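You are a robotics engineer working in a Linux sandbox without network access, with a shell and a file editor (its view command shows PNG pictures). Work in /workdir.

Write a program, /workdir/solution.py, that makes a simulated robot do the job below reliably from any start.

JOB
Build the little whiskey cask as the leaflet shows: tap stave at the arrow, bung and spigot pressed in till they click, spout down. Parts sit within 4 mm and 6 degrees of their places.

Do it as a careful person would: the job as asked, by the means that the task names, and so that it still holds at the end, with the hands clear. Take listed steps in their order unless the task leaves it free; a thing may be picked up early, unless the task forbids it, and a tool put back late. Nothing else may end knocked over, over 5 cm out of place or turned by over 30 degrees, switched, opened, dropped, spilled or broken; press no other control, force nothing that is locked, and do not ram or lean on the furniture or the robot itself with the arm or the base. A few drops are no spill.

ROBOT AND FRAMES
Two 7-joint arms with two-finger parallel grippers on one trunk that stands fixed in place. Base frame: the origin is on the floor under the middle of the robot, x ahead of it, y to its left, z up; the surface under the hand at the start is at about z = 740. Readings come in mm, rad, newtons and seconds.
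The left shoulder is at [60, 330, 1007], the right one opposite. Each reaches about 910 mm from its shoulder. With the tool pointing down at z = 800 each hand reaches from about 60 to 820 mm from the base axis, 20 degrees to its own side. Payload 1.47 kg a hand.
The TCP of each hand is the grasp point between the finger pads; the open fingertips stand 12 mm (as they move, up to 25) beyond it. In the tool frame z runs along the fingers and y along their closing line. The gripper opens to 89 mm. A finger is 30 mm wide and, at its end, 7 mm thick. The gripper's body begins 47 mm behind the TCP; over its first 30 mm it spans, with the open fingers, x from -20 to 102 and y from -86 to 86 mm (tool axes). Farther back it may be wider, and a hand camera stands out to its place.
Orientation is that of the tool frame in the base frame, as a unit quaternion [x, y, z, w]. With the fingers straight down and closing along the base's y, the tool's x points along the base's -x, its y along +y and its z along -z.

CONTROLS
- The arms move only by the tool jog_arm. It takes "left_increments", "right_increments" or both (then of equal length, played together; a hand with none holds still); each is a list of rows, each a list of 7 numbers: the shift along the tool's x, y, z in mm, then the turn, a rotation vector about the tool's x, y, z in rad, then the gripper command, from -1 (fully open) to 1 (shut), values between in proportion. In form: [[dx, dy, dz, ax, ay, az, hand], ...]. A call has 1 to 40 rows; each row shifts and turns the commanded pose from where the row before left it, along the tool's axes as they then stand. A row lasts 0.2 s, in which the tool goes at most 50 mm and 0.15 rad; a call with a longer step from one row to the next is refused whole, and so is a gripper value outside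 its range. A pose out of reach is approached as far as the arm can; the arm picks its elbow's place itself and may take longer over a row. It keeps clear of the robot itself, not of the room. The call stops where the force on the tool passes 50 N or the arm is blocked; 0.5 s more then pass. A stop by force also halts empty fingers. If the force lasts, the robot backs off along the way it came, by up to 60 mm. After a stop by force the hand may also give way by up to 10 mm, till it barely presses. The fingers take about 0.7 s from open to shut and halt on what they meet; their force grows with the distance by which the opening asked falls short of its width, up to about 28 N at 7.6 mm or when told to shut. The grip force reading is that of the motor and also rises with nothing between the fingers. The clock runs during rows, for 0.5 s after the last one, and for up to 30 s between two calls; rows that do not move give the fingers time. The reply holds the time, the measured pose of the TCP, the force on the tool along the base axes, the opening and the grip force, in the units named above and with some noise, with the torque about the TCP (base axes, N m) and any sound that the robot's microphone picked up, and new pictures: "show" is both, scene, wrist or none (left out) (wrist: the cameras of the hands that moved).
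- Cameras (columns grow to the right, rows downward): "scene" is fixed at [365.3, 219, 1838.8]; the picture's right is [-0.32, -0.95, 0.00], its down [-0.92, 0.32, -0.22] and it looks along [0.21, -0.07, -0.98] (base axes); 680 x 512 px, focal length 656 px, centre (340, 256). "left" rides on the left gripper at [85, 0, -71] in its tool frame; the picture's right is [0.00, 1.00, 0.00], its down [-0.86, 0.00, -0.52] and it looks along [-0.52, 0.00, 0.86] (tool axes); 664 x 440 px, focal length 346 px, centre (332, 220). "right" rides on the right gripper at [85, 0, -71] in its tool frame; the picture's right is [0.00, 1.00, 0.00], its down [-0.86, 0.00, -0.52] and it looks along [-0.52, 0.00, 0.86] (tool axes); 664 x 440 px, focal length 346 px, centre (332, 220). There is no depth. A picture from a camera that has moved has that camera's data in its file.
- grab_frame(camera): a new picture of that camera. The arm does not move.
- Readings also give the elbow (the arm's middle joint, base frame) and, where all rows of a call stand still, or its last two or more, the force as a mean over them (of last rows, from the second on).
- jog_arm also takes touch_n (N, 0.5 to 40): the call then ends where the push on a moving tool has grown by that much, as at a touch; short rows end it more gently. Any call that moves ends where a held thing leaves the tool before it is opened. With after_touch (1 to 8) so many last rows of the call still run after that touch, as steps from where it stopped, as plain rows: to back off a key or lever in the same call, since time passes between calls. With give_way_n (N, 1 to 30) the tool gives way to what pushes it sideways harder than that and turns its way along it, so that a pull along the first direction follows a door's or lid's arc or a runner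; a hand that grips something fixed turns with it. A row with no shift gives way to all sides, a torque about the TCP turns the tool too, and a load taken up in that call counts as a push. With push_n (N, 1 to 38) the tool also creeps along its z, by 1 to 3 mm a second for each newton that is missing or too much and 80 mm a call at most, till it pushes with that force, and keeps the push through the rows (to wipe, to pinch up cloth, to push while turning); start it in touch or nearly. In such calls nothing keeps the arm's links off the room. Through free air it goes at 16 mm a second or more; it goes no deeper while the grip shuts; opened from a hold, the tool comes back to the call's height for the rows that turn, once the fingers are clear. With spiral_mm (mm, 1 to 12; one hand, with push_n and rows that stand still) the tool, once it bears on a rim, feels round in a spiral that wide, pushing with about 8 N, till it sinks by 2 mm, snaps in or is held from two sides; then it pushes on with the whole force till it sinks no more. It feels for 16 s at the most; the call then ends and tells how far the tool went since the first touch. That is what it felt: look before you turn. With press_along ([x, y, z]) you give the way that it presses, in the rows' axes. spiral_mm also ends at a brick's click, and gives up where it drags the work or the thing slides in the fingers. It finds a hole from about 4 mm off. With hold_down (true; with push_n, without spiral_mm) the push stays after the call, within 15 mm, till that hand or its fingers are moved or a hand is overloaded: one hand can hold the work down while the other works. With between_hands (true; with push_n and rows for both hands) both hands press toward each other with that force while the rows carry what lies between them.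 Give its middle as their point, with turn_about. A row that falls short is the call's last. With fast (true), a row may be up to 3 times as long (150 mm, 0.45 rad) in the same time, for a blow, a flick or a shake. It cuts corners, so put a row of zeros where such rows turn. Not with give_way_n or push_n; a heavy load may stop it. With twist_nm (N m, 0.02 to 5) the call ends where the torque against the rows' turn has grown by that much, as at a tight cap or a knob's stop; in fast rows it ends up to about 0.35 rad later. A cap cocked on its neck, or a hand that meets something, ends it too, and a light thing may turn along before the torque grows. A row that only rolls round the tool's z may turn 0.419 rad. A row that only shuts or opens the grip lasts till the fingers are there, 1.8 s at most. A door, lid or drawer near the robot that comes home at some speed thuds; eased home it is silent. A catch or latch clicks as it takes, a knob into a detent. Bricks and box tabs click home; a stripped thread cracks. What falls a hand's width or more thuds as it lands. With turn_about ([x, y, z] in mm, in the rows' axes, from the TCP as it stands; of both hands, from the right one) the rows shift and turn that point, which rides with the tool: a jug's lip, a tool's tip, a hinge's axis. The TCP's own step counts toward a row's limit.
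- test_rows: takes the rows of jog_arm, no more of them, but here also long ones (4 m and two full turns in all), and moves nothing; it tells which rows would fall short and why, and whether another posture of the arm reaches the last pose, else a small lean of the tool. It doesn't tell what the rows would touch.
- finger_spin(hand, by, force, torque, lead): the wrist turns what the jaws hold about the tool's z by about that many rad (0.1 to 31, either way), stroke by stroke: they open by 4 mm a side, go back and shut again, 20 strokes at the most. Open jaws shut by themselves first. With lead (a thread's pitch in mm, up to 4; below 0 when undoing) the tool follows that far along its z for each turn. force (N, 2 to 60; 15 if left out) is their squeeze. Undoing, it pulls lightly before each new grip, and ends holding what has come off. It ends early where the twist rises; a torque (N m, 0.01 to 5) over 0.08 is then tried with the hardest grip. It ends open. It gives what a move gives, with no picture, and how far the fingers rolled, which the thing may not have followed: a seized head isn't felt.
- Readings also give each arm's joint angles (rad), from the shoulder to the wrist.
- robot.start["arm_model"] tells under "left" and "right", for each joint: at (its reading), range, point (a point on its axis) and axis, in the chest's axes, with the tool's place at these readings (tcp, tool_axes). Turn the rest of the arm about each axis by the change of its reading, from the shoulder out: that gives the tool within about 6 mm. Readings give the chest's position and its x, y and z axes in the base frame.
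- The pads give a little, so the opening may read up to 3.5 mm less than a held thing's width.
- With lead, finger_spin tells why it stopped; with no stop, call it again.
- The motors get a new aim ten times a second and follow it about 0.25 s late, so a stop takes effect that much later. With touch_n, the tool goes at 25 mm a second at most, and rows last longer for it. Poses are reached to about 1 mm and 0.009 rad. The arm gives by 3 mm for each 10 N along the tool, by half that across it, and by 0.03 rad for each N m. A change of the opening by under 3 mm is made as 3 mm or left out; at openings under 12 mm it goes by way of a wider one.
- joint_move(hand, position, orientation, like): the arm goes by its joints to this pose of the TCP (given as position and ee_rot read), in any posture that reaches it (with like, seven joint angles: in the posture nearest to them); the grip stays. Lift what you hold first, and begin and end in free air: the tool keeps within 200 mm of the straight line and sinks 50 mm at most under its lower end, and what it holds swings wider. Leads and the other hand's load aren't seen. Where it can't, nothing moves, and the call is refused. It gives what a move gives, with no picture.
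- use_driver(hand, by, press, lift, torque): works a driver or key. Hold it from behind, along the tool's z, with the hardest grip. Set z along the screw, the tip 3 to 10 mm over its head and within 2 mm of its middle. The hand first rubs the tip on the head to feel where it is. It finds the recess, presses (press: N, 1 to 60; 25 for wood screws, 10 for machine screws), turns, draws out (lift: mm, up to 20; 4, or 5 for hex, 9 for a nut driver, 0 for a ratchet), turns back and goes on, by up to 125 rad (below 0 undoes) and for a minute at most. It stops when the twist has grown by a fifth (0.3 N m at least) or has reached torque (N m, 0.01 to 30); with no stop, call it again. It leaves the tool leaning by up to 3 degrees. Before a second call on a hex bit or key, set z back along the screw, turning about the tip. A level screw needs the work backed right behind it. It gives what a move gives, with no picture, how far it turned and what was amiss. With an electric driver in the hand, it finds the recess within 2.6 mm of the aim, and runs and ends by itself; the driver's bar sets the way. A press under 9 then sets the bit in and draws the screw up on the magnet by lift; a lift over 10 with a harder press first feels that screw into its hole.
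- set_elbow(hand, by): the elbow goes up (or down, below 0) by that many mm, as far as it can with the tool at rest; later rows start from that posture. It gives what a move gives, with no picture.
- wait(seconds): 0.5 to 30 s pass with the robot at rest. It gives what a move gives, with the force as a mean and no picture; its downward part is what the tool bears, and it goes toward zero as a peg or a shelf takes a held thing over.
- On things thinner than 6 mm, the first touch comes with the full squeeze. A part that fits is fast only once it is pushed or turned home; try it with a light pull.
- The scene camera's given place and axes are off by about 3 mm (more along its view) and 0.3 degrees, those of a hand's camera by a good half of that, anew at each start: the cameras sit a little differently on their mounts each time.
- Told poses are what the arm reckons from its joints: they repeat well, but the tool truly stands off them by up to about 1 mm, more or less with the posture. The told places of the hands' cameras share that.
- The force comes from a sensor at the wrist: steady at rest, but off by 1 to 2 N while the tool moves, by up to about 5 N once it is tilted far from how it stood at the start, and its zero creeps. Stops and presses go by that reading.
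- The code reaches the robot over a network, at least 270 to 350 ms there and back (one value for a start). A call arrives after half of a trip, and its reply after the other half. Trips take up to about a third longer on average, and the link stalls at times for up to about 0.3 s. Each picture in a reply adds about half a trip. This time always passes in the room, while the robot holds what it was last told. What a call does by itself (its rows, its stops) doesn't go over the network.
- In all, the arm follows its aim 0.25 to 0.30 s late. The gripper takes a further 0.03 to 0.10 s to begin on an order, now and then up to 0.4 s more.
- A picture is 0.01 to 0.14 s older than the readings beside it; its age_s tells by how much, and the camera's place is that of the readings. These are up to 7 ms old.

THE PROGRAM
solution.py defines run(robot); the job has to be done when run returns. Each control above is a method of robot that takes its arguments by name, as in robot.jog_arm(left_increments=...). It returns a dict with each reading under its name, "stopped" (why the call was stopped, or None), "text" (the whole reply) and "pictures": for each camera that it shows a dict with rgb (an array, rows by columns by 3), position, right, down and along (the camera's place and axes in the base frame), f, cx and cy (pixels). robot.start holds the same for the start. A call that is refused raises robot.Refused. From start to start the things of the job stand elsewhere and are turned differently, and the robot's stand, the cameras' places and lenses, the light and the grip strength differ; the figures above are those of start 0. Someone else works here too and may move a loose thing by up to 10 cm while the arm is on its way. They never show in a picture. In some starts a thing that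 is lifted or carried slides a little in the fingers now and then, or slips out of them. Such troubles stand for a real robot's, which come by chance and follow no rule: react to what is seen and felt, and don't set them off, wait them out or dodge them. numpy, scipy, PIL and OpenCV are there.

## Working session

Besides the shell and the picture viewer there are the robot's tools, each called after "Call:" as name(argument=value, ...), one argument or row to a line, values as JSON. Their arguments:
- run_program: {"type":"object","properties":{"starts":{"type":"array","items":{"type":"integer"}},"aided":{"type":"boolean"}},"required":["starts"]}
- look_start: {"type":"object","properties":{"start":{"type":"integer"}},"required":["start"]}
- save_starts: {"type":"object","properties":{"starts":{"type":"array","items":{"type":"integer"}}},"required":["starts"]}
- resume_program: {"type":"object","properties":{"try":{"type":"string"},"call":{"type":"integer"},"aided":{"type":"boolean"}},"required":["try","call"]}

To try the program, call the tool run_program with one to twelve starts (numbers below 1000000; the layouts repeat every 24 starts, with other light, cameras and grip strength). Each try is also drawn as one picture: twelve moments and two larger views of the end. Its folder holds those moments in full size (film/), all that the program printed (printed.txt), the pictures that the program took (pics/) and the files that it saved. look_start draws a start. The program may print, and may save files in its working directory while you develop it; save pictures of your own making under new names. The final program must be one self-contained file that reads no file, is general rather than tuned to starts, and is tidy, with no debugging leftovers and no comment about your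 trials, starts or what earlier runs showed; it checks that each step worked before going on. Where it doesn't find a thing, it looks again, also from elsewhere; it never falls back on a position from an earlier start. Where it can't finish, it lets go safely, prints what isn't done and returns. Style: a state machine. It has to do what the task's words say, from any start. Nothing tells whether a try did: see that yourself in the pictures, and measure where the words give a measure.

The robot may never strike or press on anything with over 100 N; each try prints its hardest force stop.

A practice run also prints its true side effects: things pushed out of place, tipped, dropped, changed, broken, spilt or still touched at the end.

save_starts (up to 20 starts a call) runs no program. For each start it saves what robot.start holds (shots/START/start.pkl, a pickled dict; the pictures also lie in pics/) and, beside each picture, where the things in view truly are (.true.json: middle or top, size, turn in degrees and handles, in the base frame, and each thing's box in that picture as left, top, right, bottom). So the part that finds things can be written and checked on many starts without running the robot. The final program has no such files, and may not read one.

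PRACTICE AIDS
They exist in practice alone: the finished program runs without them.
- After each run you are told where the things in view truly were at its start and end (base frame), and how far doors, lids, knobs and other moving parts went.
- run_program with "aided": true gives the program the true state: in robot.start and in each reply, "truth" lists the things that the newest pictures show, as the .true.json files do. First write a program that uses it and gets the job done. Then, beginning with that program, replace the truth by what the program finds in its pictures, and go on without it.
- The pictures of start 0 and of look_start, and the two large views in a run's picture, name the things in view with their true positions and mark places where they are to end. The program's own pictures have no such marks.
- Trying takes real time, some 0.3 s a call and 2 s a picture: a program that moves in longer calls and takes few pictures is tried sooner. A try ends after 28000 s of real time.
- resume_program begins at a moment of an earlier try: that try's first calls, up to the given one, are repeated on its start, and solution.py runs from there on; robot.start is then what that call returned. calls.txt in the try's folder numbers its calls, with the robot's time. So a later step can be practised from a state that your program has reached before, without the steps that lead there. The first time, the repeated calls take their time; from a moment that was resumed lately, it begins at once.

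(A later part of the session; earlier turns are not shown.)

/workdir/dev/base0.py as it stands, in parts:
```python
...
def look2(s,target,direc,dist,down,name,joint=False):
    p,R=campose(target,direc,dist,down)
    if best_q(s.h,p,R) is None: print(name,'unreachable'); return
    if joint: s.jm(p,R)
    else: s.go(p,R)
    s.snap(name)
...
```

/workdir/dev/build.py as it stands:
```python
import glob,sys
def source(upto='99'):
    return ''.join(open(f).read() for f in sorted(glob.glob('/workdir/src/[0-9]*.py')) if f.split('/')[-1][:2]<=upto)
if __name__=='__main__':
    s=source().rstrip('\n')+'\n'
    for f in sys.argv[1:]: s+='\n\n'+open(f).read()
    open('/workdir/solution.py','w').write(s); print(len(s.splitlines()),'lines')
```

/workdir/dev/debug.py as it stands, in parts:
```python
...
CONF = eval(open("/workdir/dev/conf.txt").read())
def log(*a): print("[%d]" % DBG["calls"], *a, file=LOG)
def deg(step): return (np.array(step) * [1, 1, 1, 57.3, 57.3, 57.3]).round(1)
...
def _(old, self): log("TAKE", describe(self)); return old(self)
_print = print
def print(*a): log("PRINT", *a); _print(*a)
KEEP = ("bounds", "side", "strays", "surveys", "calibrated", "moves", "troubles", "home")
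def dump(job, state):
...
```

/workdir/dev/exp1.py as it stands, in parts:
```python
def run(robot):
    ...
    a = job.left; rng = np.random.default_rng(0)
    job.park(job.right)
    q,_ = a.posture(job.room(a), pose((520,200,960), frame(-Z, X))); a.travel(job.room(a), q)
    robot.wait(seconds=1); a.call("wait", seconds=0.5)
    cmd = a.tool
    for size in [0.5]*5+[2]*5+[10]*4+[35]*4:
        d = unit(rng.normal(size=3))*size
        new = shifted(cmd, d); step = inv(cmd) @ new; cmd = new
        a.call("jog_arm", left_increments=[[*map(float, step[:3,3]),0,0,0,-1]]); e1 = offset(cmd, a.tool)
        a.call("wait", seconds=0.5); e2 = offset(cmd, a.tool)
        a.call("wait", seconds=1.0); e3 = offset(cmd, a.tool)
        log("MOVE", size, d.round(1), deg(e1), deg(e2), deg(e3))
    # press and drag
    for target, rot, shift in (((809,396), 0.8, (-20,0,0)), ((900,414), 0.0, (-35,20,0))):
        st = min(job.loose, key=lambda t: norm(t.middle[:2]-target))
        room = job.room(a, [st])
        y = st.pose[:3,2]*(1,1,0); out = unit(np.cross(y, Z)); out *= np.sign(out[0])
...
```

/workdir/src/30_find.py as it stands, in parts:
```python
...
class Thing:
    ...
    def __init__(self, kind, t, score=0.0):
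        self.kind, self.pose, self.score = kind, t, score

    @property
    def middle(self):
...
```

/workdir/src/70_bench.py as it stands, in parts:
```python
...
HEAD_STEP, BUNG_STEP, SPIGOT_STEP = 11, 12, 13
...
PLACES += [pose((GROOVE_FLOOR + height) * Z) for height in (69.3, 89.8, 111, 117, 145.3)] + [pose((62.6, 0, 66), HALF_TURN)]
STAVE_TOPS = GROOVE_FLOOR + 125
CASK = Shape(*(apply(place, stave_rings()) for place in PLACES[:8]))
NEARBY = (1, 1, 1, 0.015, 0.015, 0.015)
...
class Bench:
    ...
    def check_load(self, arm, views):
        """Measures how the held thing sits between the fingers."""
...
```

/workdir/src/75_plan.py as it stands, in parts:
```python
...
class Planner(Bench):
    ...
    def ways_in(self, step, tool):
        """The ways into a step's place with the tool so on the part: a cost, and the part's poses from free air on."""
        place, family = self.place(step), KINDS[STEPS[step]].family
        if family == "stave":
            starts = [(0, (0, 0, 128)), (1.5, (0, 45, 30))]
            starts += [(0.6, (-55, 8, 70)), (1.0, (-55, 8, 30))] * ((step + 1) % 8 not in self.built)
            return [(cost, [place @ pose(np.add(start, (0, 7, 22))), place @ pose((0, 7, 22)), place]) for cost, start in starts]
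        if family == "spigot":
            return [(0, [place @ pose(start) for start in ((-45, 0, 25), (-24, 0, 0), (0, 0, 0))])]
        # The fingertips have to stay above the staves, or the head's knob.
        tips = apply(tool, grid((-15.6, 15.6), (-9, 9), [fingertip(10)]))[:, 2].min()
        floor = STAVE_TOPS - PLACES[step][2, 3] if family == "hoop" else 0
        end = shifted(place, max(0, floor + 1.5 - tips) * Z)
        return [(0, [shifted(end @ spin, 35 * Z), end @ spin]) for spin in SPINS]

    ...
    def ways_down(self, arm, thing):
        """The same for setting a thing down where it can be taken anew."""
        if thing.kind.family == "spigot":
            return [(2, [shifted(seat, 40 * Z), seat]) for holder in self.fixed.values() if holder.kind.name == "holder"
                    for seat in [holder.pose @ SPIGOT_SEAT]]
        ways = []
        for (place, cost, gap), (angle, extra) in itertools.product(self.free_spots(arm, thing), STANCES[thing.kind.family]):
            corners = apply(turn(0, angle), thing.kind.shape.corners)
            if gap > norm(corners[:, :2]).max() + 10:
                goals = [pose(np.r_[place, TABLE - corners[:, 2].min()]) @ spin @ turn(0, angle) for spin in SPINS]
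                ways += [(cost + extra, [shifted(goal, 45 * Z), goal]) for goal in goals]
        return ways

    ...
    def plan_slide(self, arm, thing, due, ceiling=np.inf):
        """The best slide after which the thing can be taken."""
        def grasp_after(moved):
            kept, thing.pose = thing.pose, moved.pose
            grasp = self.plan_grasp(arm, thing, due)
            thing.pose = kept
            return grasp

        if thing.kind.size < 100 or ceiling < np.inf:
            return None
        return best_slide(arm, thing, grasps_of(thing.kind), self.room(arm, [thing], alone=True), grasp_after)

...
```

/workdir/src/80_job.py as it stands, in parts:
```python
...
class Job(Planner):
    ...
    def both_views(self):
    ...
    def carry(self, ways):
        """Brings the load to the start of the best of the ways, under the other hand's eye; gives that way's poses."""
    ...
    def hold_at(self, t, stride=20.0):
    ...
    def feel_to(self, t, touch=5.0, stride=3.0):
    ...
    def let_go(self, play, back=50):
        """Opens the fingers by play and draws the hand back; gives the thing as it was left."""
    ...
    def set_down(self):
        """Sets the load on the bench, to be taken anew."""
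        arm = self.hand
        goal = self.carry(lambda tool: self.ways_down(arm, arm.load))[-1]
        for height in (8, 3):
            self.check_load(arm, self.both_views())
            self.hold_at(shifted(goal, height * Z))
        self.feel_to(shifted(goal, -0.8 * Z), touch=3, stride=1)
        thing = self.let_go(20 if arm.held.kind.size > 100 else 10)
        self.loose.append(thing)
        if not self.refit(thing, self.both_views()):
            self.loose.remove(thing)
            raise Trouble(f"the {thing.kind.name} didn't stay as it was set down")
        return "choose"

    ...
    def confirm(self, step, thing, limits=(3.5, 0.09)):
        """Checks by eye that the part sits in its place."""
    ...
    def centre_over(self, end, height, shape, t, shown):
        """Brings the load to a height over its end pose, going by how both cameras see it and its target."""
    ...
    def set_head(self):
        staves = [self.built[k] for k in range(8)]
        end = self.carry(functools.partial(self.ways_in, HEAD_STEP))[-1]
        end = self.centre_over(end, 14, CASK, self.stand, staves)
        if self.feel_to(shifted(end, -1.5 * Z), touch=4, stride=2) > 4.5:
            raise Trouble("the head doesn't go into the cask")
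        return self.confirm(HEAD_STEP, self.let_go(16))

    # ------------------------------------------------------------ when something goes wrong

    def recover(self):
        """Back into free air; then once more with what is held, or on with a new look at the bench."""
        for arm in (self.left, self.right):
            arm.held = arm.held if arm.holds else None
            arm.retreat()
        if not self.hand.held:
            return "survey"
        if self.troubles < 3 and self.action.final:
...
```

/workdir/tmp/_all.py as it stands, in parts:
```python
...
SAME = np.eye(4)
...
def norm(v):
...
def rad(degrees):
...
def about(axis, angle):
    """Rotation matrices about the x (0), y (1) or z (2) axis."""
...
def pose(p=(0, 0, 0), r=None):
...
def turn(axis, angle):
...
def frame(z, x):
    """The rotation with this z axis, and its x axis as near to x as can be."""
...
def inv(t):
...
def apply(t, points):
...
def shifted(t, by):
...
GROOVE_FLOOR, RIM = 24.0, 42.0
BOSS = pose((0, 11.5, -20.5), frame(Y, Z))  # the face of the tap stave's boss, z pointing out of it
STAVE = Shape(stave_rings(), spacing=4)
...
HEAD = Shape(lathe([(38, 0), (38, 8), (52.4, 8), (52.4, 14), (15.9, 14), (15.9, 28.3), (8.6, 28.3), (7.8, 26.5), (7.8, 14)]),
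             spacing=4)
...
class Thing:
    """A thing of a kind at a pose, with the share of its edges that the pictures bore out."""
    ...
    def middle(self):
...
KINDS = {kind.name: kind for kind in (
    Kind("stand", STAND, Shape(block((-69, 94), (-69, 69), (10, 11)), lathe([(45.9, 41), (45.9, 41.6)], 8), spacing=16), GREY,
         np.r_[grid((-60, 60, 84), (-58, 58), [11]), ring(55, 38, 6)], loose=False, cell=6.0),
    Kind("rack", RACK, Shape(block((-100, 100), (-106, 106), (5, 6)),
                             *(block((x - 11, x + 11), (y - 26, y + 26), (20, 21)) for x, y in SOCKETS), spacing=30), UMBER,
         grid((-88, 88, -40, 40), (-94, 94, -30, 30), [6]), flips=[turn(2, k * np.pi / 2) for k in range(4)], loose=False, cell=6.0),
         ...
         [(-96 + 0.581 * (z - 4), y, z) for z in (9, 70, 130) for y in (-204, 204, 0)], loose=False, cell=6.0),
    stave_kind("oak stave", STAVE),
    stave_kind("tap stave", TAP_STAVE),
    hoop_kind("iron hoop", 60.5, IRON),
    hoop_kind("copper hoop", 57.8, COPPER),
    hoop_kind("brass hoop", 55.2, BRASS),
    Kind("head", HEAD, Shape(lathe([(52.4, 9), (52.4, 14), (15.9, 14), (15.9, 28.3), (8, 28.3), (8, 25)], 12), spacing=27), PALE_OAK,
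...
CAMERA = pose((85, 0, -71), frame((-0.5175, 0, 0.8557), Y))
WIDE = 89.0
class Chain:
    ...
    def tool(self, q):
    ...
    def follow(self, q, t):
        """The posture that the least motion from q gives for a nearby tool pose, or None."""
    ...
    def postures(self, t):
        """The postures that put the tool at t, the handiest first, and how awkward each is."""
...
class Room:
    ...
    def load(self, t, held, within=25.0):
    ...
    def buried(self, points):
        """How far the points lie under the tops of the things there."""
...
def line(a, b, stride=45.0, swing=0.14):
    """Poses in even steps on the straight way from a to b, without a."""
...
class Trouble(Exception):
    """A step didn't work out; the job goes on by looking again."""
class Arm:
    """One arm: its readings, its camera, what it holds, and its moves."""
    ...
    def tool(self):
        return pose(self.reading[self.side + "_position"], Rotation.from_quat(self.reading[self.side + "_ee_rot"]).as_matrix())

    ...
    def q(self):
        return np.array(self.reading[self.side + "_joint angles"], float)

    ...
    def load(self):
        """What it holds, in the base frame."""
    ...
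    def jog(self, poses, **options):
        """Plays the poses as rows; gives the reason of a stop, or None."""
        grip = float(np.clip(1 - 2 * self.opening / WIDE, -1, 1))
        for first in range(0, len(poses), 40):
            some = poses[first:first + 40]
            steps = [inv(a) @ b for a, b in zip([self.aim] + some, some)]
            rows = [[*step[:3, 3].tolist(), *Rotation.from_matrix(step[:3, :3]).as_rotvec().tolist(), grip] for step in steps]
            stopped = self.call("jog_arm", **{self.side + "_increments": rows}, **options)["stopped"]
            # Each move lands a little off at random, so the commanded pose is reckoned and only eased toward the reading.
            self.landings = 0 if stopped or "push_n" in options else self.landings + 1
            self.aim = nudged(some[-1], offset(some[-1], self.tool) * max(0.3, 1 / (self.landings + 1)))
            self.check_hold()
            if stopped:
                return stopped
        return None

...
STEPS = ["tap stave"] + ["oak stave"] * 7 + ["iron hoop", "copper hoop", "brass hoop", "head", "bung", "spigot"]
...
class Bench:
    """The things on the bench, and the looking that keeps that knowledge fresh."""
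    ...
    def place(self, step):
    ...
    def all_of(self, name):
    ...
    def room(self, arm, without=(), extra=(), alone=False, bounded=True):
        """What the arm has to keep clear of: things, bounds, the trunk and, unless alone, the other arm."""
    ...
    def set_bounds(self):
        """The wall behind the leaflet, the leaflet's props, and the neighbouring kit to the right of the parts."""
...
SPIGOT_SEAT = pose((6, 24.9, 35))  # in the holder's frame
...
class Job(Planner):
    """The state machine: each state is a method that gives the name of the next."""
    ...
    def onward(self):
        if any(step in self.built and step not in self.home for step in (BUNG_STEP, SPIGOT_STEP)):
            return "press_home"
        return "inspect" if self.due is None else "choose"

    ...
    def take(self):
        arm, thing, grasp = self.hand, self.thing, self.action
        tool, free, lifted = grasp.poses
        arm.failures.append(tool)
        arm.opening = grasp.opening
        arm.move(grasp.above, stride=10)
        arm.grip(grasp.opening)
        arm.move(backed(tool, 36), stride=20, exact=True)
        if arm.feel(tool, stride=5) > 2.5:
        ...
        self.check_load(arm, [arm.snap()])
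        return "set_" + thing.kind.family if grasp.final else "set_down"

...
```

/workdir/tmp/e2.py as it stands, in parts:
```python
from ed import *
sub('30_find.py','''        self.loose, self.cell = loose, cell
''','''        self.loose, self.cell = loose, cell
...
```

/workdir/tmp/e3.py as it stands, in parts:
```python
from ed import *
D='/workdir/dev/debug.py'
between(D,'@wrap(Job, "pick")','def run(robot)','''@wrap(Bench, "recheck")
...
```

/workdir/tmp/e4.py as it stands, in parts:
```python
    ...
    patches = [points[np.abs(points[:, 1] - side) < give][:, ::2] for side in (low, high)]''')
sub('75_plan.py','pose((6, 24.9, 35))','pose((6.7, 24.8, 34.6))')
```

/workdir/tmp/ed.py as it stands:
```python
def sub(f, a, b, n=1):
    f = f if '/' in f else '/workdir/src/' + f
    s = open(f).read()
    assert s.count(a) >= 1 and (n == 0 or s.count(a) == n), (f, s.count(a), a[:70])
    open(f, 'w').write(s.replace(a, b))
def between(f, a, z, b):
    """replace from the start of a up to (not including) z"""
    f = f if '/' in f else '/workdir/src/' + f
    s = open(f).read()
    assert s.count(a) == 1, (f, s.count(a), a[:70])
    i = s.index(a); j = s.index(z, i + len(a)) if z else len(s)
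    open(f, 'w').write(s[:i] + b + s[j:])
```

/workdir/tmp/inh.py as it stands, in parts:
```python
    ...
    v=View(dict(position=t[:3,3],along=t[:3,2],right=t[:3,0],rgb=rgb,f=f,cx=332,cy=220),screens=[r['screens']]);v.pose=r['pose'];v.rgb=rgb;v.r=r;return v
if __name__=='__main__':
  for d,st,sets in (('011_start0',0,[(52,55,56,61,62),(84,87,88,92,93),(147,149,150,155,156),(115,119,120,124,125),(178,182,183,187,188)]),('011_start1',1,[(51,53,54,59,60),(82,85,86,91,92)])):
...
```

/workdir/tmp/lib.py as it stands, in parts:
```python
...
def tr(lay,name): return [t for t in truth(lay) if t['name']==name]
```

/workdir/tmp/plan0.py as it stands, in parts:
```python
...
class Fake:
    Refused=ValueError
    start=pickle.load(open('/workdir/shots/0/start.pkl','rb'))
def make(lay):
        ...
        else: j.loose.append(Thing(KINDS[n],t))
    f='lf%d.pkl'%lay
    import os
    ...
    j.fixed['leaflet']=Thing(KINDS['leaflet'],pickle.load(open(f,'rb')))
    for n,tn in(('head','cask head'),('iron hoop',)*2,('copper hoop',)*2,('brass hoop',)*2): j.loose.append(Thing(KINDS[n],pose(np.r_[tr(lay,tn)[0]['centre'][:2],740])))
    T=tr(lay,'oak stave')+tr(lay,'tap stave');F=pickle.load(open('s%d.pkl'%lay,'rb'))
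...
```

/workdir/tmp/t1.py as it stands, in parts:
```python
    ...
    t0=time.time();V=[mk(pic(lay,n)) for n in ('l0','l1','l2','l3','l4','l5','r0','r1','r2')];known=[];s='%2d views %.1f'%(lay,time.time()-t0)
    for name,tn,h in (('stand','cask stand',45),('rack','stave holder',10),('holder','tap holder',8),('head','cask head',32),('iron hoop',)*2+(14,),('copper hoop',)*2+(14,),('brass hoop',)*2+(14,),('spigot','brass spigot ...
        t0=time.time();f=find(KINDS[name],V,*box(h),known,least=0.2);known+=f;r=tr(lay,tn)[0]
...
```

```bash
cd /workdir/tmp && cat > e5.py <<'EOF'
from ed import *
D='/workdir/dev/debug.py'
sub(D,'def log(*a): print(','import builtins; _print = builtins.print\ndef log(*a): _print(')
sub(D,'_print = print\n','')
EOF
python3 e5.py && cat > dry.py <<'EOF'
"""kinematic dry run of the state machine with perfect perception"""
from lib import *
import _all, os, traceback
class Fake:
    Refused=ValueError
    def __init__(s):
        s.start=pickle.load(open('/workdir/shots/0/start.pkl','rb')); s.n=0
    def out(s,a,stopped=None): s.n+=1; return dict(text='',stopped=stopped)
    def jog_arm(s,**k):
        a=s.job.left if 'left_increments' in k else s.job.right;t=a.aim;q=a.q
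        for r in k[a.side+'_increments']:
            assert norm(np.array(r[:3]))<=50 and norm(np.array(r[3:6]))<=0.15
            b=t@pose(r[:3],Rotation.from_rotvec(r[3:6]).as_matrix())
            for u in line(t,b,15):
                q2=a.chain.follow(q,u)
                if q2 is None: put(a,q);return s.out(a,'unreachable')
                q=q2
            t=b;w=(1-r[6])*WIDE/2
        put(a,q,t);a.reading[a.side+'_width']=w if w>1 else (a.held_width if a.held else getattr(s.job.action,'width',0) if s.state=='take' else 0)
        if 'touch_n' in k and s.state=='slide': a.reading[a.side+'_position']=t[:3,3]+7*Z;return s.out(a,'touch')
        if 'push_n' in k and s.state!='slide': return dict(text='click',stopped=None)
        return s.out(a)
    def joint_move(s,hand,position,orientation,like):
        a=getattr(s.job,hand);put(a,np.array(like));return s.out(a)
def put(a,q,t=None):
    t=a.chain.tool(q) if t is None else t;a.reading.update({a.side+'_joint angles':q,a.side+'_position':t[:3,3],a.side+'_ee_rot':Rotation.from_matrix(t[:3,:3]).as_quat()})
class V: 
    def __init__(s,a): s.eye=(a.tool@CAMERA)[:3,3]
Arm.snap=lambda s:V(s)
def refit(s,th,*a,**k):
    if s.left.robot.state=='slide' or s.left.robot.state=='set_down':
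        drop=-s.room(s.left,[th],alone=True,bounded=False).buried(th.skin).max();th.pose=shifted(th.pose,-max(drop,0)*Z)
    if s.left.robot.state in('set_bung','press_home','set_spigot'):
        k=[k for k,t in s.built.items() if t is th]
        if k: th.pose=s.place(k[0])
    return True
Bench.refit=refit;Bench.recheck=lambda *a,**k:True;Bench.check_load=lambda *a:None;Job.sighted=lambda *a,**k:SAME
_all.refined=lambda kind,t,*a,**k:Thing(kind,t,1.0);_all.calibrate=lambda *a,**k:(None,SAME)
def make(lay):
    r=Fake();j=Job(r);r.job=j;r.state=None
    f=sorted(glob.glob('/workdir/tmp/dump/%d.pkl'%lay))
    if f:
        state,_,d,arms,fixed,loose,built=pickle.load(open(f[0],'rb'));un=lambda p:Thing(KINDS[p[0]],p[1],p[2])
        j.fixed={p[0]:un(p) for p in fixed};j.loose=[un(p) for p in loose];j.strays=d['strays']
    else:
        mount,K=pickle.load(open('k%d.pkl'%lay,'rb'))
        for n,t in K:
            if n in('stand','rack','holder'): j.fixed[n]=Thing(KINDS[n],t)
            elif n=='bung':
                if abs(t[2,2])<.95: t=pose(t[:3,3],frame(t[:3,2],np.cross(Z,t[:3,2])))
                j.loose.append(Thing(KINDS[n],t))
        s=tr(lay,'brass spigot')[0];sp=pose(np.r_[s['centre'][:2],774.6],about(2,rad(s['yaw']+90)))@pose((4.8,0,0))
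        j.loose.append(Thing(KINDS['spigot'],sp));j.fixed['holder']=Thing(KINDS['holder'],sp@inv(SPIGOT_SEAT))
        j.fixed['leaflet']=Thing(KINDS['leaflet'],pickle.load(open('lf%d.pkl'%lay,'rb')))
        for n,tn in(('head','cask head'),('iron hoop',)*2,('copper hoop',)*2,('brass hoop',)*2): j.loose.append(Thing(KINDS[n],pose(np.r_[tr(lay,tn)[0]['centre'][:2],740])))
        T=tr(lay,'oak stave')+tr(lay,'tap stave');F=pickle.load(open('s%d.pkl'%lay,'rb'))
        for x in T:
            f=min(F,key=lambda f:norm(f[:3,3]-x['centre']))
            if norm(f[:3,3]-x['centre'])<5: j.loose.append(Thing(KINDS[x['name']],f))
    j.set_bounds();j.calibrated=True
    for a in(j.left,j.right):
        put(a,a.chain.postures(pose((420,430*np.sign(a.chain.shoulder[1]),1030),frame(.3*X-Z,X)))[0][0]);a.aim=a.tool
    return j
def skip(j,upto):
    for k in range(upto):
        if k not in j.built:
            j.built[k]=Thing(KINDS[STEPS[k]],j.place(k))
            for t in j.all_of(STEPS[k])[:1]: j.loose.remove(t)
def dry(lay,first=0,last=14):
    j=make(lay);skip(j,first);s='%2d'%lay;t0=time.time();state='choose';bad=0
    while state not in('done','inspect') and len(j.built)+len(j.home)<last+max(0,last-12):
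        j.left.robot.state=state
        if state=='choose' and not j.all_of(STEPS[j.due]): skip(j,j.due+1);s+=' -';state=j.onward();continue
        if state in('take','slide'):
            a=j.action;s+=' %s%s%s%.1f'%('R' if j.hand is j.right else '',j.thing.kind.family[:2] if j.thing.kind.family!='stave' else '','>' if state=='slide' else '!' if a.final else '~',a.cost)
        try: state=getattr(j,state)()
        except Trouble as e:
            s+=' [%s: %s %s]'%(state,e,[(t.middle.round().tolist(),round(np.degrees(t.tilt))) for t in j.all_of(STEPS[j.due or 0])] if state=='choose' else '');bad+=1
            pickle.dump((j.fixed and [(t.kind.name,t.pose) for t in j.things]),open('stuck%d.pkl'%lay,'wb'))
            for a in(j.left,j.right): a.held=None;a.trail=[];put(a,a.chain.postures(pose((420,430*np.sign(a.chain.shoulder[1]),1030),frame(.3*X-Z,X)))[0][0]);a.aim=a.tool;a.post=None
            if state=='press_home': j.home|={k for k in(12,13) if k in j.built}
            else: skip(j,j.due+1)
            state=j.onward()
        except Exception: print(traceback.format_exc()[-900:]);break
        if state=='give_up': s+=' GIVE UP';break
    print(s,'%.0fs %d calls'%(time.time()-t0,j.left.robot.n),flush=True);return j
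if __name__=='__main__':
    for lay in map(int,sys.argv[3:]): dry(lay,int(sys.argv[1]),int(sys.argv[2]))
EOF
export OMP_NUM_THREADS=1 OPENBLAS_NUM_THREADS=1; timeout 500 python3 dry.py 0 12 0 1
```

```text
 0 !1.7 !1.8 ~5.6 !1.8 ~5.7 !1.7 !4.2 !1.8 >0.5 ~11.7 ~4.7 !1.7 >2.8 ~11.1 ~4.3 !1.7 Rho!1.4 Rho!1.6 Rho!1.4 Rhe!2.1 28s 344 calls
 1 !1.7 !1.5 ~4.7 !1.8 ~5.2 !3.2 ~8.1 ~4.7 !2.4 ~9.8 ~4.6 !1.5 ~10.6 ~4.7 !1.9 - Rho!1.3 Rho!1.8 Rho!1.3 Rhe!2.4 39s 326 calls
```

```bash
cd /workdir/tmp && cat > dry.sh <<'EOF'
export OMP_NUM_THREADS=1 OPENBLAS_NUM_THREADS=1
cd /workdir/tmp; python3 -c "import lib"
sed 's/^open(.*_all.py.*//' lib.py > /dev/null
(python3 dry.py $1 $2 $(seq 0 2 23) > dryA.txt 2>&1) & sleep 3; python3 dry.py $1 $2 $(seq 1 2 23) > dryB.txt 2>&1; wait; cat dryA.txt dryB.txt | sort -n -s
EOF
timeout 570 bash dry.sh 0 12
```

```text
(no output)
```

```bash
cd /workdir/tmp && sleep 200; cat dryA.txt dryB.txt | sort -n -s; ps aux | grep dry.py | head
```

```text
 0 !1.7 !1.8 ~5.6 !1.8 ~5.7 !1.7 !4.2 !1.8 >0.5 ~11.7 ~4.7 !1.7 >2.8 ~11.1 ~4.3 !1.7 Rho!1.4 Rho!1.6 Rho!1.4 Rhe!2.1 27s 344 calls
dot(apart(t, failed), (1, 60)) < 25 for failed in self.failures)
                 ~~~^^^^^^^^^^^^^^^^^^^^^^^^^^^^^^^^^^^^^^^^^^^^^^^^^^^^^^^^^^^^^^^^^^^^
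  File "/workdir/tmp/_all.py", line 1062, in <genexpr>
    return 3.0 * sum(np.dot(apart(t, failed), (1, 60)) < 25 for failed in self.failures)
                            ~~~~~^^^^^^^^^^^
  File "/workdir/tmp/_all.py", line 91, in apart
    step = offset(a, b)
  File "/workdir/tmp/_all.py", line 86, in offset
    return np.r_[b[:3, 3] - a[:3, 3], Rotation.from_matrix(b[:3, :3] @ a[:3, :3].T).as_rotvec()]
                                      ~~~~~~~~~~~~~~~~~~~~^^^^^^^^^^^^^^^^^^^^^^^^^
  File "scipy/spatial/transform/_rotation.pyx", line 1143, in scipy.spatial.transform._rotation.Rotation.from_matrix
ValueError: Non-positive determinant (left-handed or null coordinate frame) in rotation matrix 0: [[0. 0. 0.]
 [0. 0. 0.]
 [0. 0. 0.]].

dot(apart(t, failed), (1, 60)) < 25 for failed in self.failures)
                 ~~~^^^^^^^^^^^^^^^^^^^^^^^^^^^^^^^^^^^^^^^^^^^^^^^^^^^^^^^^^^^^^^^^^^^^
  File "/workdir/tmp/_all.py", line 1062, in <genexpr>
    return 3.0 * sum(np.dot(apart(t, failed), (1, 60)) < 25 for failed in self.failures)
                            ~~~~~^^^^^^^^^^^
  File "/workdir/tmp/_all.py", line 91, in apart
    step = offset(a, b)
  File "/workdir/tmp/_all.py", line 86, in offset
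    return np.r_[b[:3, 3] - a[:3, 3], Rotation.from_matrix(b[:3, :3] @ a[:3, :3].T).as_rotvec()]
                                      ~~~~~~~~~~~~~~~~~~~~^^^^^^^^^^^^^^^^^^^^^^^^^
  File "scipy/spatial/transform/_rotation.pyx", line 1143, in scipy.spatial.transform._rotation.Rotation.from_matrix
ValueError: Non-positive determinant (left-handed or null coordinate frame) in rotation matrix 0: [[0. 0. 0.]
 [0. 0. 0.]
 [0. 0. 0.]].

 1 !1.7 !1.5 ~4.7 !1.8 ~5.2 !3.2 ~8.1 ~4.7 !2.4 ~9.8 ~4.6 !1.5 ~10.6 ~4.7 !1.9 - Rho!1.3 Rho!1.8 Rho!1.3 Rhe!2.4 40s 326 calls
 2 !1.7 !1.6 ~4.4 !1.5 ~5.5 !1.6 ~5.8 !1.5 ~9.1 ~4.8 !1.5 ~5.5 !1.7 ~9.9 ~4.5 !1.8 Rho!1.4 Rho!1.7 Rho!1.5 Rhe!1.7 43s 350 calls
 3 ~4.5 !1.7 !1.5 !1.9 ~3.9 ~6.1 ~11.0 ~5.7 >0.2 ~6.7 32s 168 calls
 4 - ~4.3 !2.0 ~4.9 !1.9 ~5.0 !3.2 ~4.6 !2.2 ~8.4 !1.5 - - Rho!1.3 Rho!1.5 Rho!1.3 Rhe!1.7 33s 246 calls
 5 !1.7 ~4.0 !4.1 ~3.9 !2.3 ~4.7 !1.9 ~4.3 !1.5 ~5.2 !1.6 ~4.5 !1.6 ~9.1 ~4.4 !2.1 Rho!1.4 Rho!1.6 Rho!1.5 Rhe!1.8 54s 342 calls
 6 bu~8.3 !1.8 !1.6 !1.7 ~6.3 !3.5 ~7.3 !2.2 ~7.8 !1.5 >1.7 >0.8 ~7.9 !1.5 - Rho!1.4 Rho!1.8 Rho!1.5 Rhe!2.4 38s 314 calls
 7 !1.9 ~6.0 !1.5 ~6.5 !1.5 ~7.2 !1.7 ~8.5 ~4.2 !1.5 ~8.8 !2.0 ~9.6 ~6.4 !1.8 - Rho!1.4 Rho!1.6 Rho!1.3 Rhe!2.1 86s 336 calls
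 8 bu~5.9 !1.7 !1.6 !3.8 ~4.7 ~6.0 ~8.8 ~5.0 ~8.7 ~9.0 ~9.0 ~9.0 ~9.0 ~9.0 ~9.0 ~9.0 ~9.0 ~9.0 ~9.0 ~9.0 ~9.0 ~9.0 ~9.0 ~9.0 GIVE UP 169s 388 calls
 9 !1.7 !1.6 !1.5 ~4.4 !1.8 ~4.3 !1.7 ~4.7 !1.5 - - Rho!1.5 Rho!1.8 Rho!1.4 Rhe!2.4 24s 227 calls
10 !1.7 !1.6 !1.7 ~5.1 !1.8 ~5.7 !1.8 ~5.1 !1.8 >0.3 ~10.6 ~4.7 !2.1 - Rho!1.5 Rho!1.5 Rho!1.5 Rhe!3.1 45s 292 calls
11 ~4.0 !2.0 !2.2 !2.3 ~4.2 !1.7 ~4.6 !1.7 ~6.2 !1.5 >0.2 ~10.6 ~4.7 !1.4 - Rho!1.5 Rho!2.0 Rho!1.4 Rhe!2.2 39s 312 calls
12 !1.7 !1.6 ~4.8 !1.9 ~4.6 !3.2 ~6.7 !2.2 ~10.5 ~5.3 !1.5 ~10.6 ~4.8 !1.9 >0.5 ~12.2 ~4.8 !1.7 Rho!1.3 Rho!1.6 Rho!1.6 Rhe!2.0 62s 379 calls
13 !1.6 !1.7 ~4.6 !3.8 ~4.9 ~5.9 ~7.8 ~8.9 ~5.7 ~9.2 ~6.5 R!2.6 !2.4 !2.3 !1.8 !1.6 Rho!1.6 Rho!1.7 Rho!1.4 Rhe!1.7 93s 354 calls
14 !1.7 !1.6 ~4.7 !2.0 ~4.8 ~6.3 ~7.5 R!3.9 !2.4 !1.6 >0.3 ~5.6 !1.9 - Rho!1.5 Rho!1.6 Rho!1.5 Rhe!2.4 46s 302 calls
15 !1.8 !2.6 !1.6 !1.9 ~4.4 !1.7 ~6.1 !1.5 >0.2 ~7.0 !1.7 - Rho!1.4 Rho!1.5 Rho!1.3 Rhe!1.9 25s 258 calls
16 !1.7 !1.6 ~4.2 !1.8 ~4.8 !1.8 ~8.1 ~4.7 !1.8 ~8.4 ~4.7 !1.9 ~10.8 ~4.9 !1.5 >1.3 ~7.4 !1.7 Rho!1.4 Rho!1.5 Rho!1.3 Rhe!2.0 56s 377 calls
17 bu~6.8 !1.7 !1.6 !3.6 ~5.0 ~4.8 ~6.9 ~7.8 >0.2 ~10.5 ~5.4 72s 186 calls
18 !1.7 !1.9 ~5.1 !1.7 ~5.3 !1.6 ~8.5 ~4.4 !1.6 >0.9 ~9.8 ~6.4 !1.8 >2.1 ~10.6 ~4.7 !1.4 - Rho!1.3 Rho!3.4 Rho!1.4 Rhe!1.9 46s 360 calls
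19 !1.7 !1.6 ~4.6 !1.5 ~4.6 !3.4 ~5.0 !2.2 ~4.9 !1.5 ~9.2 ~4.6 !1.9 - Rho!1.3 Rho!1.5 Rho!1.4 Rhe!1.9 38s 294 calls
21 bu~6.0 !1.7 !1.6 ~4.1 !1.6 ~5.0 !3.1 ~6.6 !2.2 ~9.4 ~5.0 !2.0 ~10.6 ~4.9 !1.5 - Rho!1.4 Rho!1.6 Rho!1.4 Rhe!1.7 51s 332 calls
agent     4333  0.0  0.0   4320  2664 ?        S    19:44   0:00 grep dry.py
```

```bash
cd /workdir/tmp && cat > e6.py <<'EOF'
from ed import *
between('75_plan.py','            starts = [(0, (0, 0, 128))','        if family == "spigot":','''            # Leaning in on the way down, about its foot, it takes less of the arm's reach.
            low, foot = place @ pose((0, 7, 22)), pose(-62.5 * Z)
            return [(2 * lean, [low @ pose((0, 55 * lean, 128)) @ foot @ turn(0, lean) @ inv(foot), low, place]) for lean in (0, 0.14, 0.28)]
''')
sub('75_plan.py','''            if gap > norm(corners[:, :2]).max() + 10:''','''            if gap > norm(corners[:, :2]).max() + 10 and not (angle and thing.laid):''')
sub('75_plan.py','''        if thing.kind.size < 100 or ceiling < np.inf:
''','''        lying = abs(thing.pose[2, 2]) < 0.4 if thing.kind.family == "stave" else thing.tilt < 0.3
        if thing.kind.size < 100 or not lying or ceiling < np.inf:
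''')
sub('30_find.py','''        self.kind, self.pose, self.score = kind, t, score
''','''        self.kind, self.pose, self.score = kind, t, score
        self.laid = False  # whether the robot has laid it down where it is
''')
sub('80_job.py','''        self.loose.append(thing)
        if not self.refit(thing, self.both_views()):''','''        thing.laid = thing.tilt > 1
        self.loose.append(thing)
        if not self.refit(thing, self.both_views()):''')
sub('80_job.py','''    # ------------------------------------------------------------ when something goes wrong
''','''    def set_bung(self):
        """Stands the bung in the head's hole; it is pressed home afterwards."""
        head = self.built[HEAD_STEP]
        end = self.carry(functools.partial(self.ways_in, BUNG_STEP))[-1]
        rise = (end - self.place(BUNG_STEP))[2, 3]
        end = pose(apply(head.pose, (HEAD_TOP + rise) * Z), end[:3, :3])
        end = self.centre_over(end, 18 - rise, HEAD, head.pose, [head])
        if self.feel_to(end, touch=4, stride=1.5) + rise > 9.5:
            raise Trouble("the bung doesn't go into its hole")
        return self.confirm(BUNG_STEP, self.let_go(12), (10, 0.2))

    def set_spigot(self):
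        """Pushes the spigot into the tap stave's boss, while the other hand backs the cask."""
        arm, tap = self.hand, self.built[0]
        _, near, end = self.carry(functools.partial(self.ways_in, SPIGOT_STEP))
        for _ in range(2):
            views = self.both_views()
            self.check_load(arm, views)
            self.refit(tap, views, 0.3)
            end = pose(apply(tap.pose @ BOSS, np.zeros(3)), end[:3, :3])
            self.hold_at(end @ pose(-22 * X), stride=10)
        if self.feel_to(end, touch=4, stride=1.5) > 13:
            raise Trouble("the spigot doesn't go into its hole")
        return self.confirm(SPIGOT_STEP, self.let_go(10), (13, 0.2))

    def press_home(self):
        self.home |= set(self.built) & {BUNG_STEP, SPIGOT_STEP}
        return self.onward()

    def inspect(self):
        return "done"

    # ------------------------------------------------------------ when something goes wrong
''')
sub('70_bench.py','STAVE_TOPS = GROOVE_FLOOR + 125\n','STAVE_TOPS, HEAD_TOP = GROOVE_FLOOR + 125, 28.3\n')
EOF
python3 e6.py && (bash dry.sh 0 14 > dry.out 2>&1 &) ; sleep 560; cat dryA.txt dryB.txt | sort -n -s | cut -c1-330
```

```text
 0 !1.7 !1.8 ~5.6 !1.8 ~5.7 !1.7 !4.2 !1.8 >0.5 ~11.7 ~4.7 !1.7 >2.8 ~11.1 ~4.3 !1.7 Rho!1.4 Rho!1.6 Rho!1.4 Rhe!2.1 [approach: no clear way for the left arm ] sp~3.3 sp~3.6 sp~3.6 sp~3.6 sp~3.6 sp~3.6 sp~3.6 sp~3.6 sp~3.6 sp~3.6 sp~3.6 sp~3.6 sp~3.6 sp~3.6 sp~3.6 sp~3.6 sp~3.6 sp~3.6 sp~3.6 GIVE UP 52s 630 calls
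 1 !1.7 !1.5 ~4.7 !1.8 ~5.2 !2.0 ~8.1 ~4.7 !2.1 ~9.8 ~4.6 !1.5 ~10.6 ~4.7 !1.9 - Rho!1.3 Rho!1.8 Rho!1.3 Rhe!2.4 bu!3.0 sp~4.9 sp~4.9 sp~4.9 sp~4.9 sp~4.9 sp~4.9 sp~4.9 sp~4.9 sp~4.9 sp~4.9 sp~4.9 sp~4.9 sp~4.9 sp~4.9 sp~4.9 sp~4.9 sp~4.9 sp~4.9 sp~4.9 sp~4.9 GIVE UP 65s 646 calls
 2 !1.7 !1.6 ~4.4 !1.5 ~5.5 !1.6 ~5.8 !1.5 ~9.1 ~4.8 !1.5 ~5.5 !1.7 ~9.9 ~4.5 !1.8 Rho!1.4 Rho!1.7 Rho!1.5 Rhe!1.7 sp~3.7 sp~3.7 sp~3.7 sp~3.7 sp~3.7 sp~3.7 sp~3.7 sp~3.7 sp~3.7 sp~3.7 sp~3.7 sp~3.7 sp~3.7 sp~3.7 sp~3.7 sp~3.7 sp~3.7 sp~3.7 sp~3.7 sp~3.7 GIVE UP 80s 652 calls
 3 ~4.5 !1.7 !1.5 !1.9 ~3.9 !2.0 ~5.4 !2.0 ~10.5 ~5.2 !1.8 >0.2 ~6.1 !1.5 - Rho!1.4 Rho!1.8 Rho!1.5 Rhe!1.8 sp~4.6 sp~4.6 sp~4.6 sp~4.6 sp~4.6 sp~4.6 sp~4.6 sp~4.6 sp~4.6 sp~4.6 sp~4.5 sp~4.5 sp~4.5 sp~4.5 sp~4.5 sp~4.5 sp~4.5 sp~4.5 sp~4.5 sp~4.5 GIVE UP 46s 609 calls
 4 - ~4.3 !2.0 ~4.9 !1.9 ~5.0 !2.0 ~4.6 !1.9 ~8.4 !1.5 - - Rho!1.3 Rho!1.5 Rho!1.3 Rhe!1.7 sp~3.7 sp~3.7 sp~3.7 sp~3.7 sp~3.7 sp~3.7 sp~3.7 sp~3.7 sp~3.7 sp~3.7 sp~3.7 sp~3.7 sp~3.7 sp~3.7 sp~3.7 sp~3.7 sp~3.7 sp~3.7 sp~3.7 sp~3.7 GIVE UP 70s 606 calls
 5 !1.7 ~4.0 !1.9 ~3.9 !2.0 ~4.7 !1.9 ~4.3 !1.5 ~5.2 !1.6 ~4.5 !1.6 ~9.1 ~4.4 !2.1 Rho!1.4 Rho!1.6 Rho!1.5 Rhe!1.8 [choose: no bung can be taken [([783.0, 77.0, 756.0], 89)]] [choose: no spigot can be taken [([753.0, 111.0, 774.0], 0)]] 62s 342 calls
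 6 bu~8.3 !1.8 !1.6 !1.7 ~6.3 !1.9 ~7.3 !1.8 ~7.8 !1.5 >1.7 >0.8 ~7.9 !1.5 - Rho!1.4 Rho!1.8 Rho!1.5 Rhe!2.4 bu!3.7 sp~9.5 sp~9.5 sp~9.5 sp~9.5 sp~9.5 sp~9.5 sp~9.5 sp~9.5 sp~9.5 sp~9.5 sp~9.5 sp~9.5 sp~9.5 sp~9.5 sp~9.5 sp~9.5 sp~9.5 sp~9.5 sp~9.5 sp~9.5 GIVE UP 62s 691 calls
 7 !1.9 ~6.0 !1.5 ~6.5 !1.5 ~7.2 !1.7 ~8.5 ~4.2 !1.5 ~8.8 !2.0 ~9.6 ~6.4 !1.8 - Rho!1.4 Rho!1.6 Rho!1.3 Rhe!2.1 bu~6.0 bu!4.1 sp!3.3 99s 388 calls
 8 bu~5.9 !1.7 !1.6 !1.8 ~4.7 !2.1 ~5.9 !2.1 ~8.3 ~4.9 !1.8 ~8.6 ~4.9 !1.9 [choose: no oak stave can be taken [([834.0, 249.0, 748.0], 90)]] Rho!1.4 Rho!1.6 Rho!1.3 Rhe!1.9 bu!3.7 sp~4.3 sp~4.3 sp~4.3 sp~4.3 sp~4.3 sp~4.3 sp~4.3 sp~4.3 sp~4.3 sp~4.3 sp~4.3 sp~4.3 sp~4.3 sp~4.3 sp~4.3 sp~4.3 sp~4.3 sp~4.3 sp~4.3 sp~4.3 GIVE UP 91
 9 !1.7 !1.6 !1.5 ~4.4 !1.8 ~4.3 !1.7 ~4.7 !1.5 - - Rho!1.5 Rho!1.8 Rho!1.4 Rhe!2.4 sp~3.6 sp~3.6 sp~3.6 sp~3.6 sp~3.6 sp~3.6 sp~3.6 sp~3.6 sp~3.6 sp~3.6 sp~3.6 sp~3.6 sp~3.6 sp~3.6 sp~3.6 sp~3.6 sp~3.6 sp~3.6 sp~3.6 sp~3.6 GIVE UP 48s 529 calls
10 !1.7 !1.6 !1.7 ~5.1 !1.8 ~5.7 !1.8 ~5.1 !1.8 >0.3 ~10.6 ~4.7 !2.1 - Rho!1.5 Rho!1.5 Rho!1.5 Rhe!3.1 sp~3.9 sp~4.1 sp~4.1 sp~4.1 sp~4.1 sp~4.1 sp~4.1 sp~4.1 sp~4.1 sp~4.1 sp~4.1 sp~4.1 sp~4.1 sp~4.1 sp~4.1 sp~4.1 sp~4.1 sp~4.1 sp~4.1 sp~4.2 GIVE UP 78s 594 calls
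11 ~4.0 !2.0 !2.2 !2.3 ~4.2 !1.7 ~4.6 !1.7 ~6.2 !1.5 >0.2 ~10.6 ~4.7 !1.4 - Rho!1.5 Rho!2.0 Rho!1.4 Rhe!2.2 bu!5.1 sp!2.8 42s 348 calls
12 !1.7 !1.6 ~4.8 !1.9 ~4.6 !2.0 ~6.7 !1.8 ~10.5 ~5.3 !1.5 ~10.6 ~4.8 !1.9 >0.5 ~12.2 ~4.8 !1.7 Rho!1.3 Rho!1.6 Rho!1.6 Rhe!2.0 bu!3.7 sp~4.8 sp~4.8 sp~4.8 sp~4.8 sp~4.8 sp~4.8 sp~4.8 sp~4.8 sp~4.8 sp~4.8 sp~4.8 sp~4.8 sp~4.8 sp~4.9 sp~4.9 sp~4.9 sp~4.9 sp~4.9 sp~4.9 sp~4.9 GIVE UP 79s 699 calls
13 !1.6 !1.7 ~4.6 !1.9 ~4.9 !1.9 ~5.3 !1.9 ~7.0 !2.3 ~8.3 ~4.8 !1.9 ~8.5 ~4.8 !1.7 Rho!1.6 Rho!1.7 Rho!1.4 Rhe!1.7 Rbu!3.6 sp~4.0 sp~4.0 sp~4.0 sp~4.0 sp~4.0 sp~4.0 sp~4.0 sp~4.0 sp~4.0 sp~4.0 sp~4.0 sp~4.0 sp~4.0 sp~4.0 sp~4.0 sp~4.0 sp~4.0 sp~4.0 sp~4.0 sp~4.0 GIVE UP 89s 664 calls
15 !1.8 !2.0 !1.6 !1.9 ~4.4 !1.7 ~6.1 !1.5 >0.2 ~7.0 !1.7 - Rho!1.4 Rho!1.5 Rho!1.3 Rhe!1.9 bu~6.1 bu!4.5 sp~3.3 sp~3.4 sp~3.4 sp~3.4 sp~3.4 sp~3.4 sp~3.4 sp~3.4 sp~3.4 sp~3.4 sp~3.5 sp~3.5 sp~3.5 sp~3.5 sp~3.5 sp~3.5 sp~3.5 sp~3.5 sp~3.5 sp~3.5 GIVE UP 51s 592 calls
```

```bash
cd /workdir && pkill -f dry.py; echo 'dict(built=12, troubles=3)' > dev/conf.txt && python3 dev/build.py dev/debug.py
```

```text
2425 lines
```

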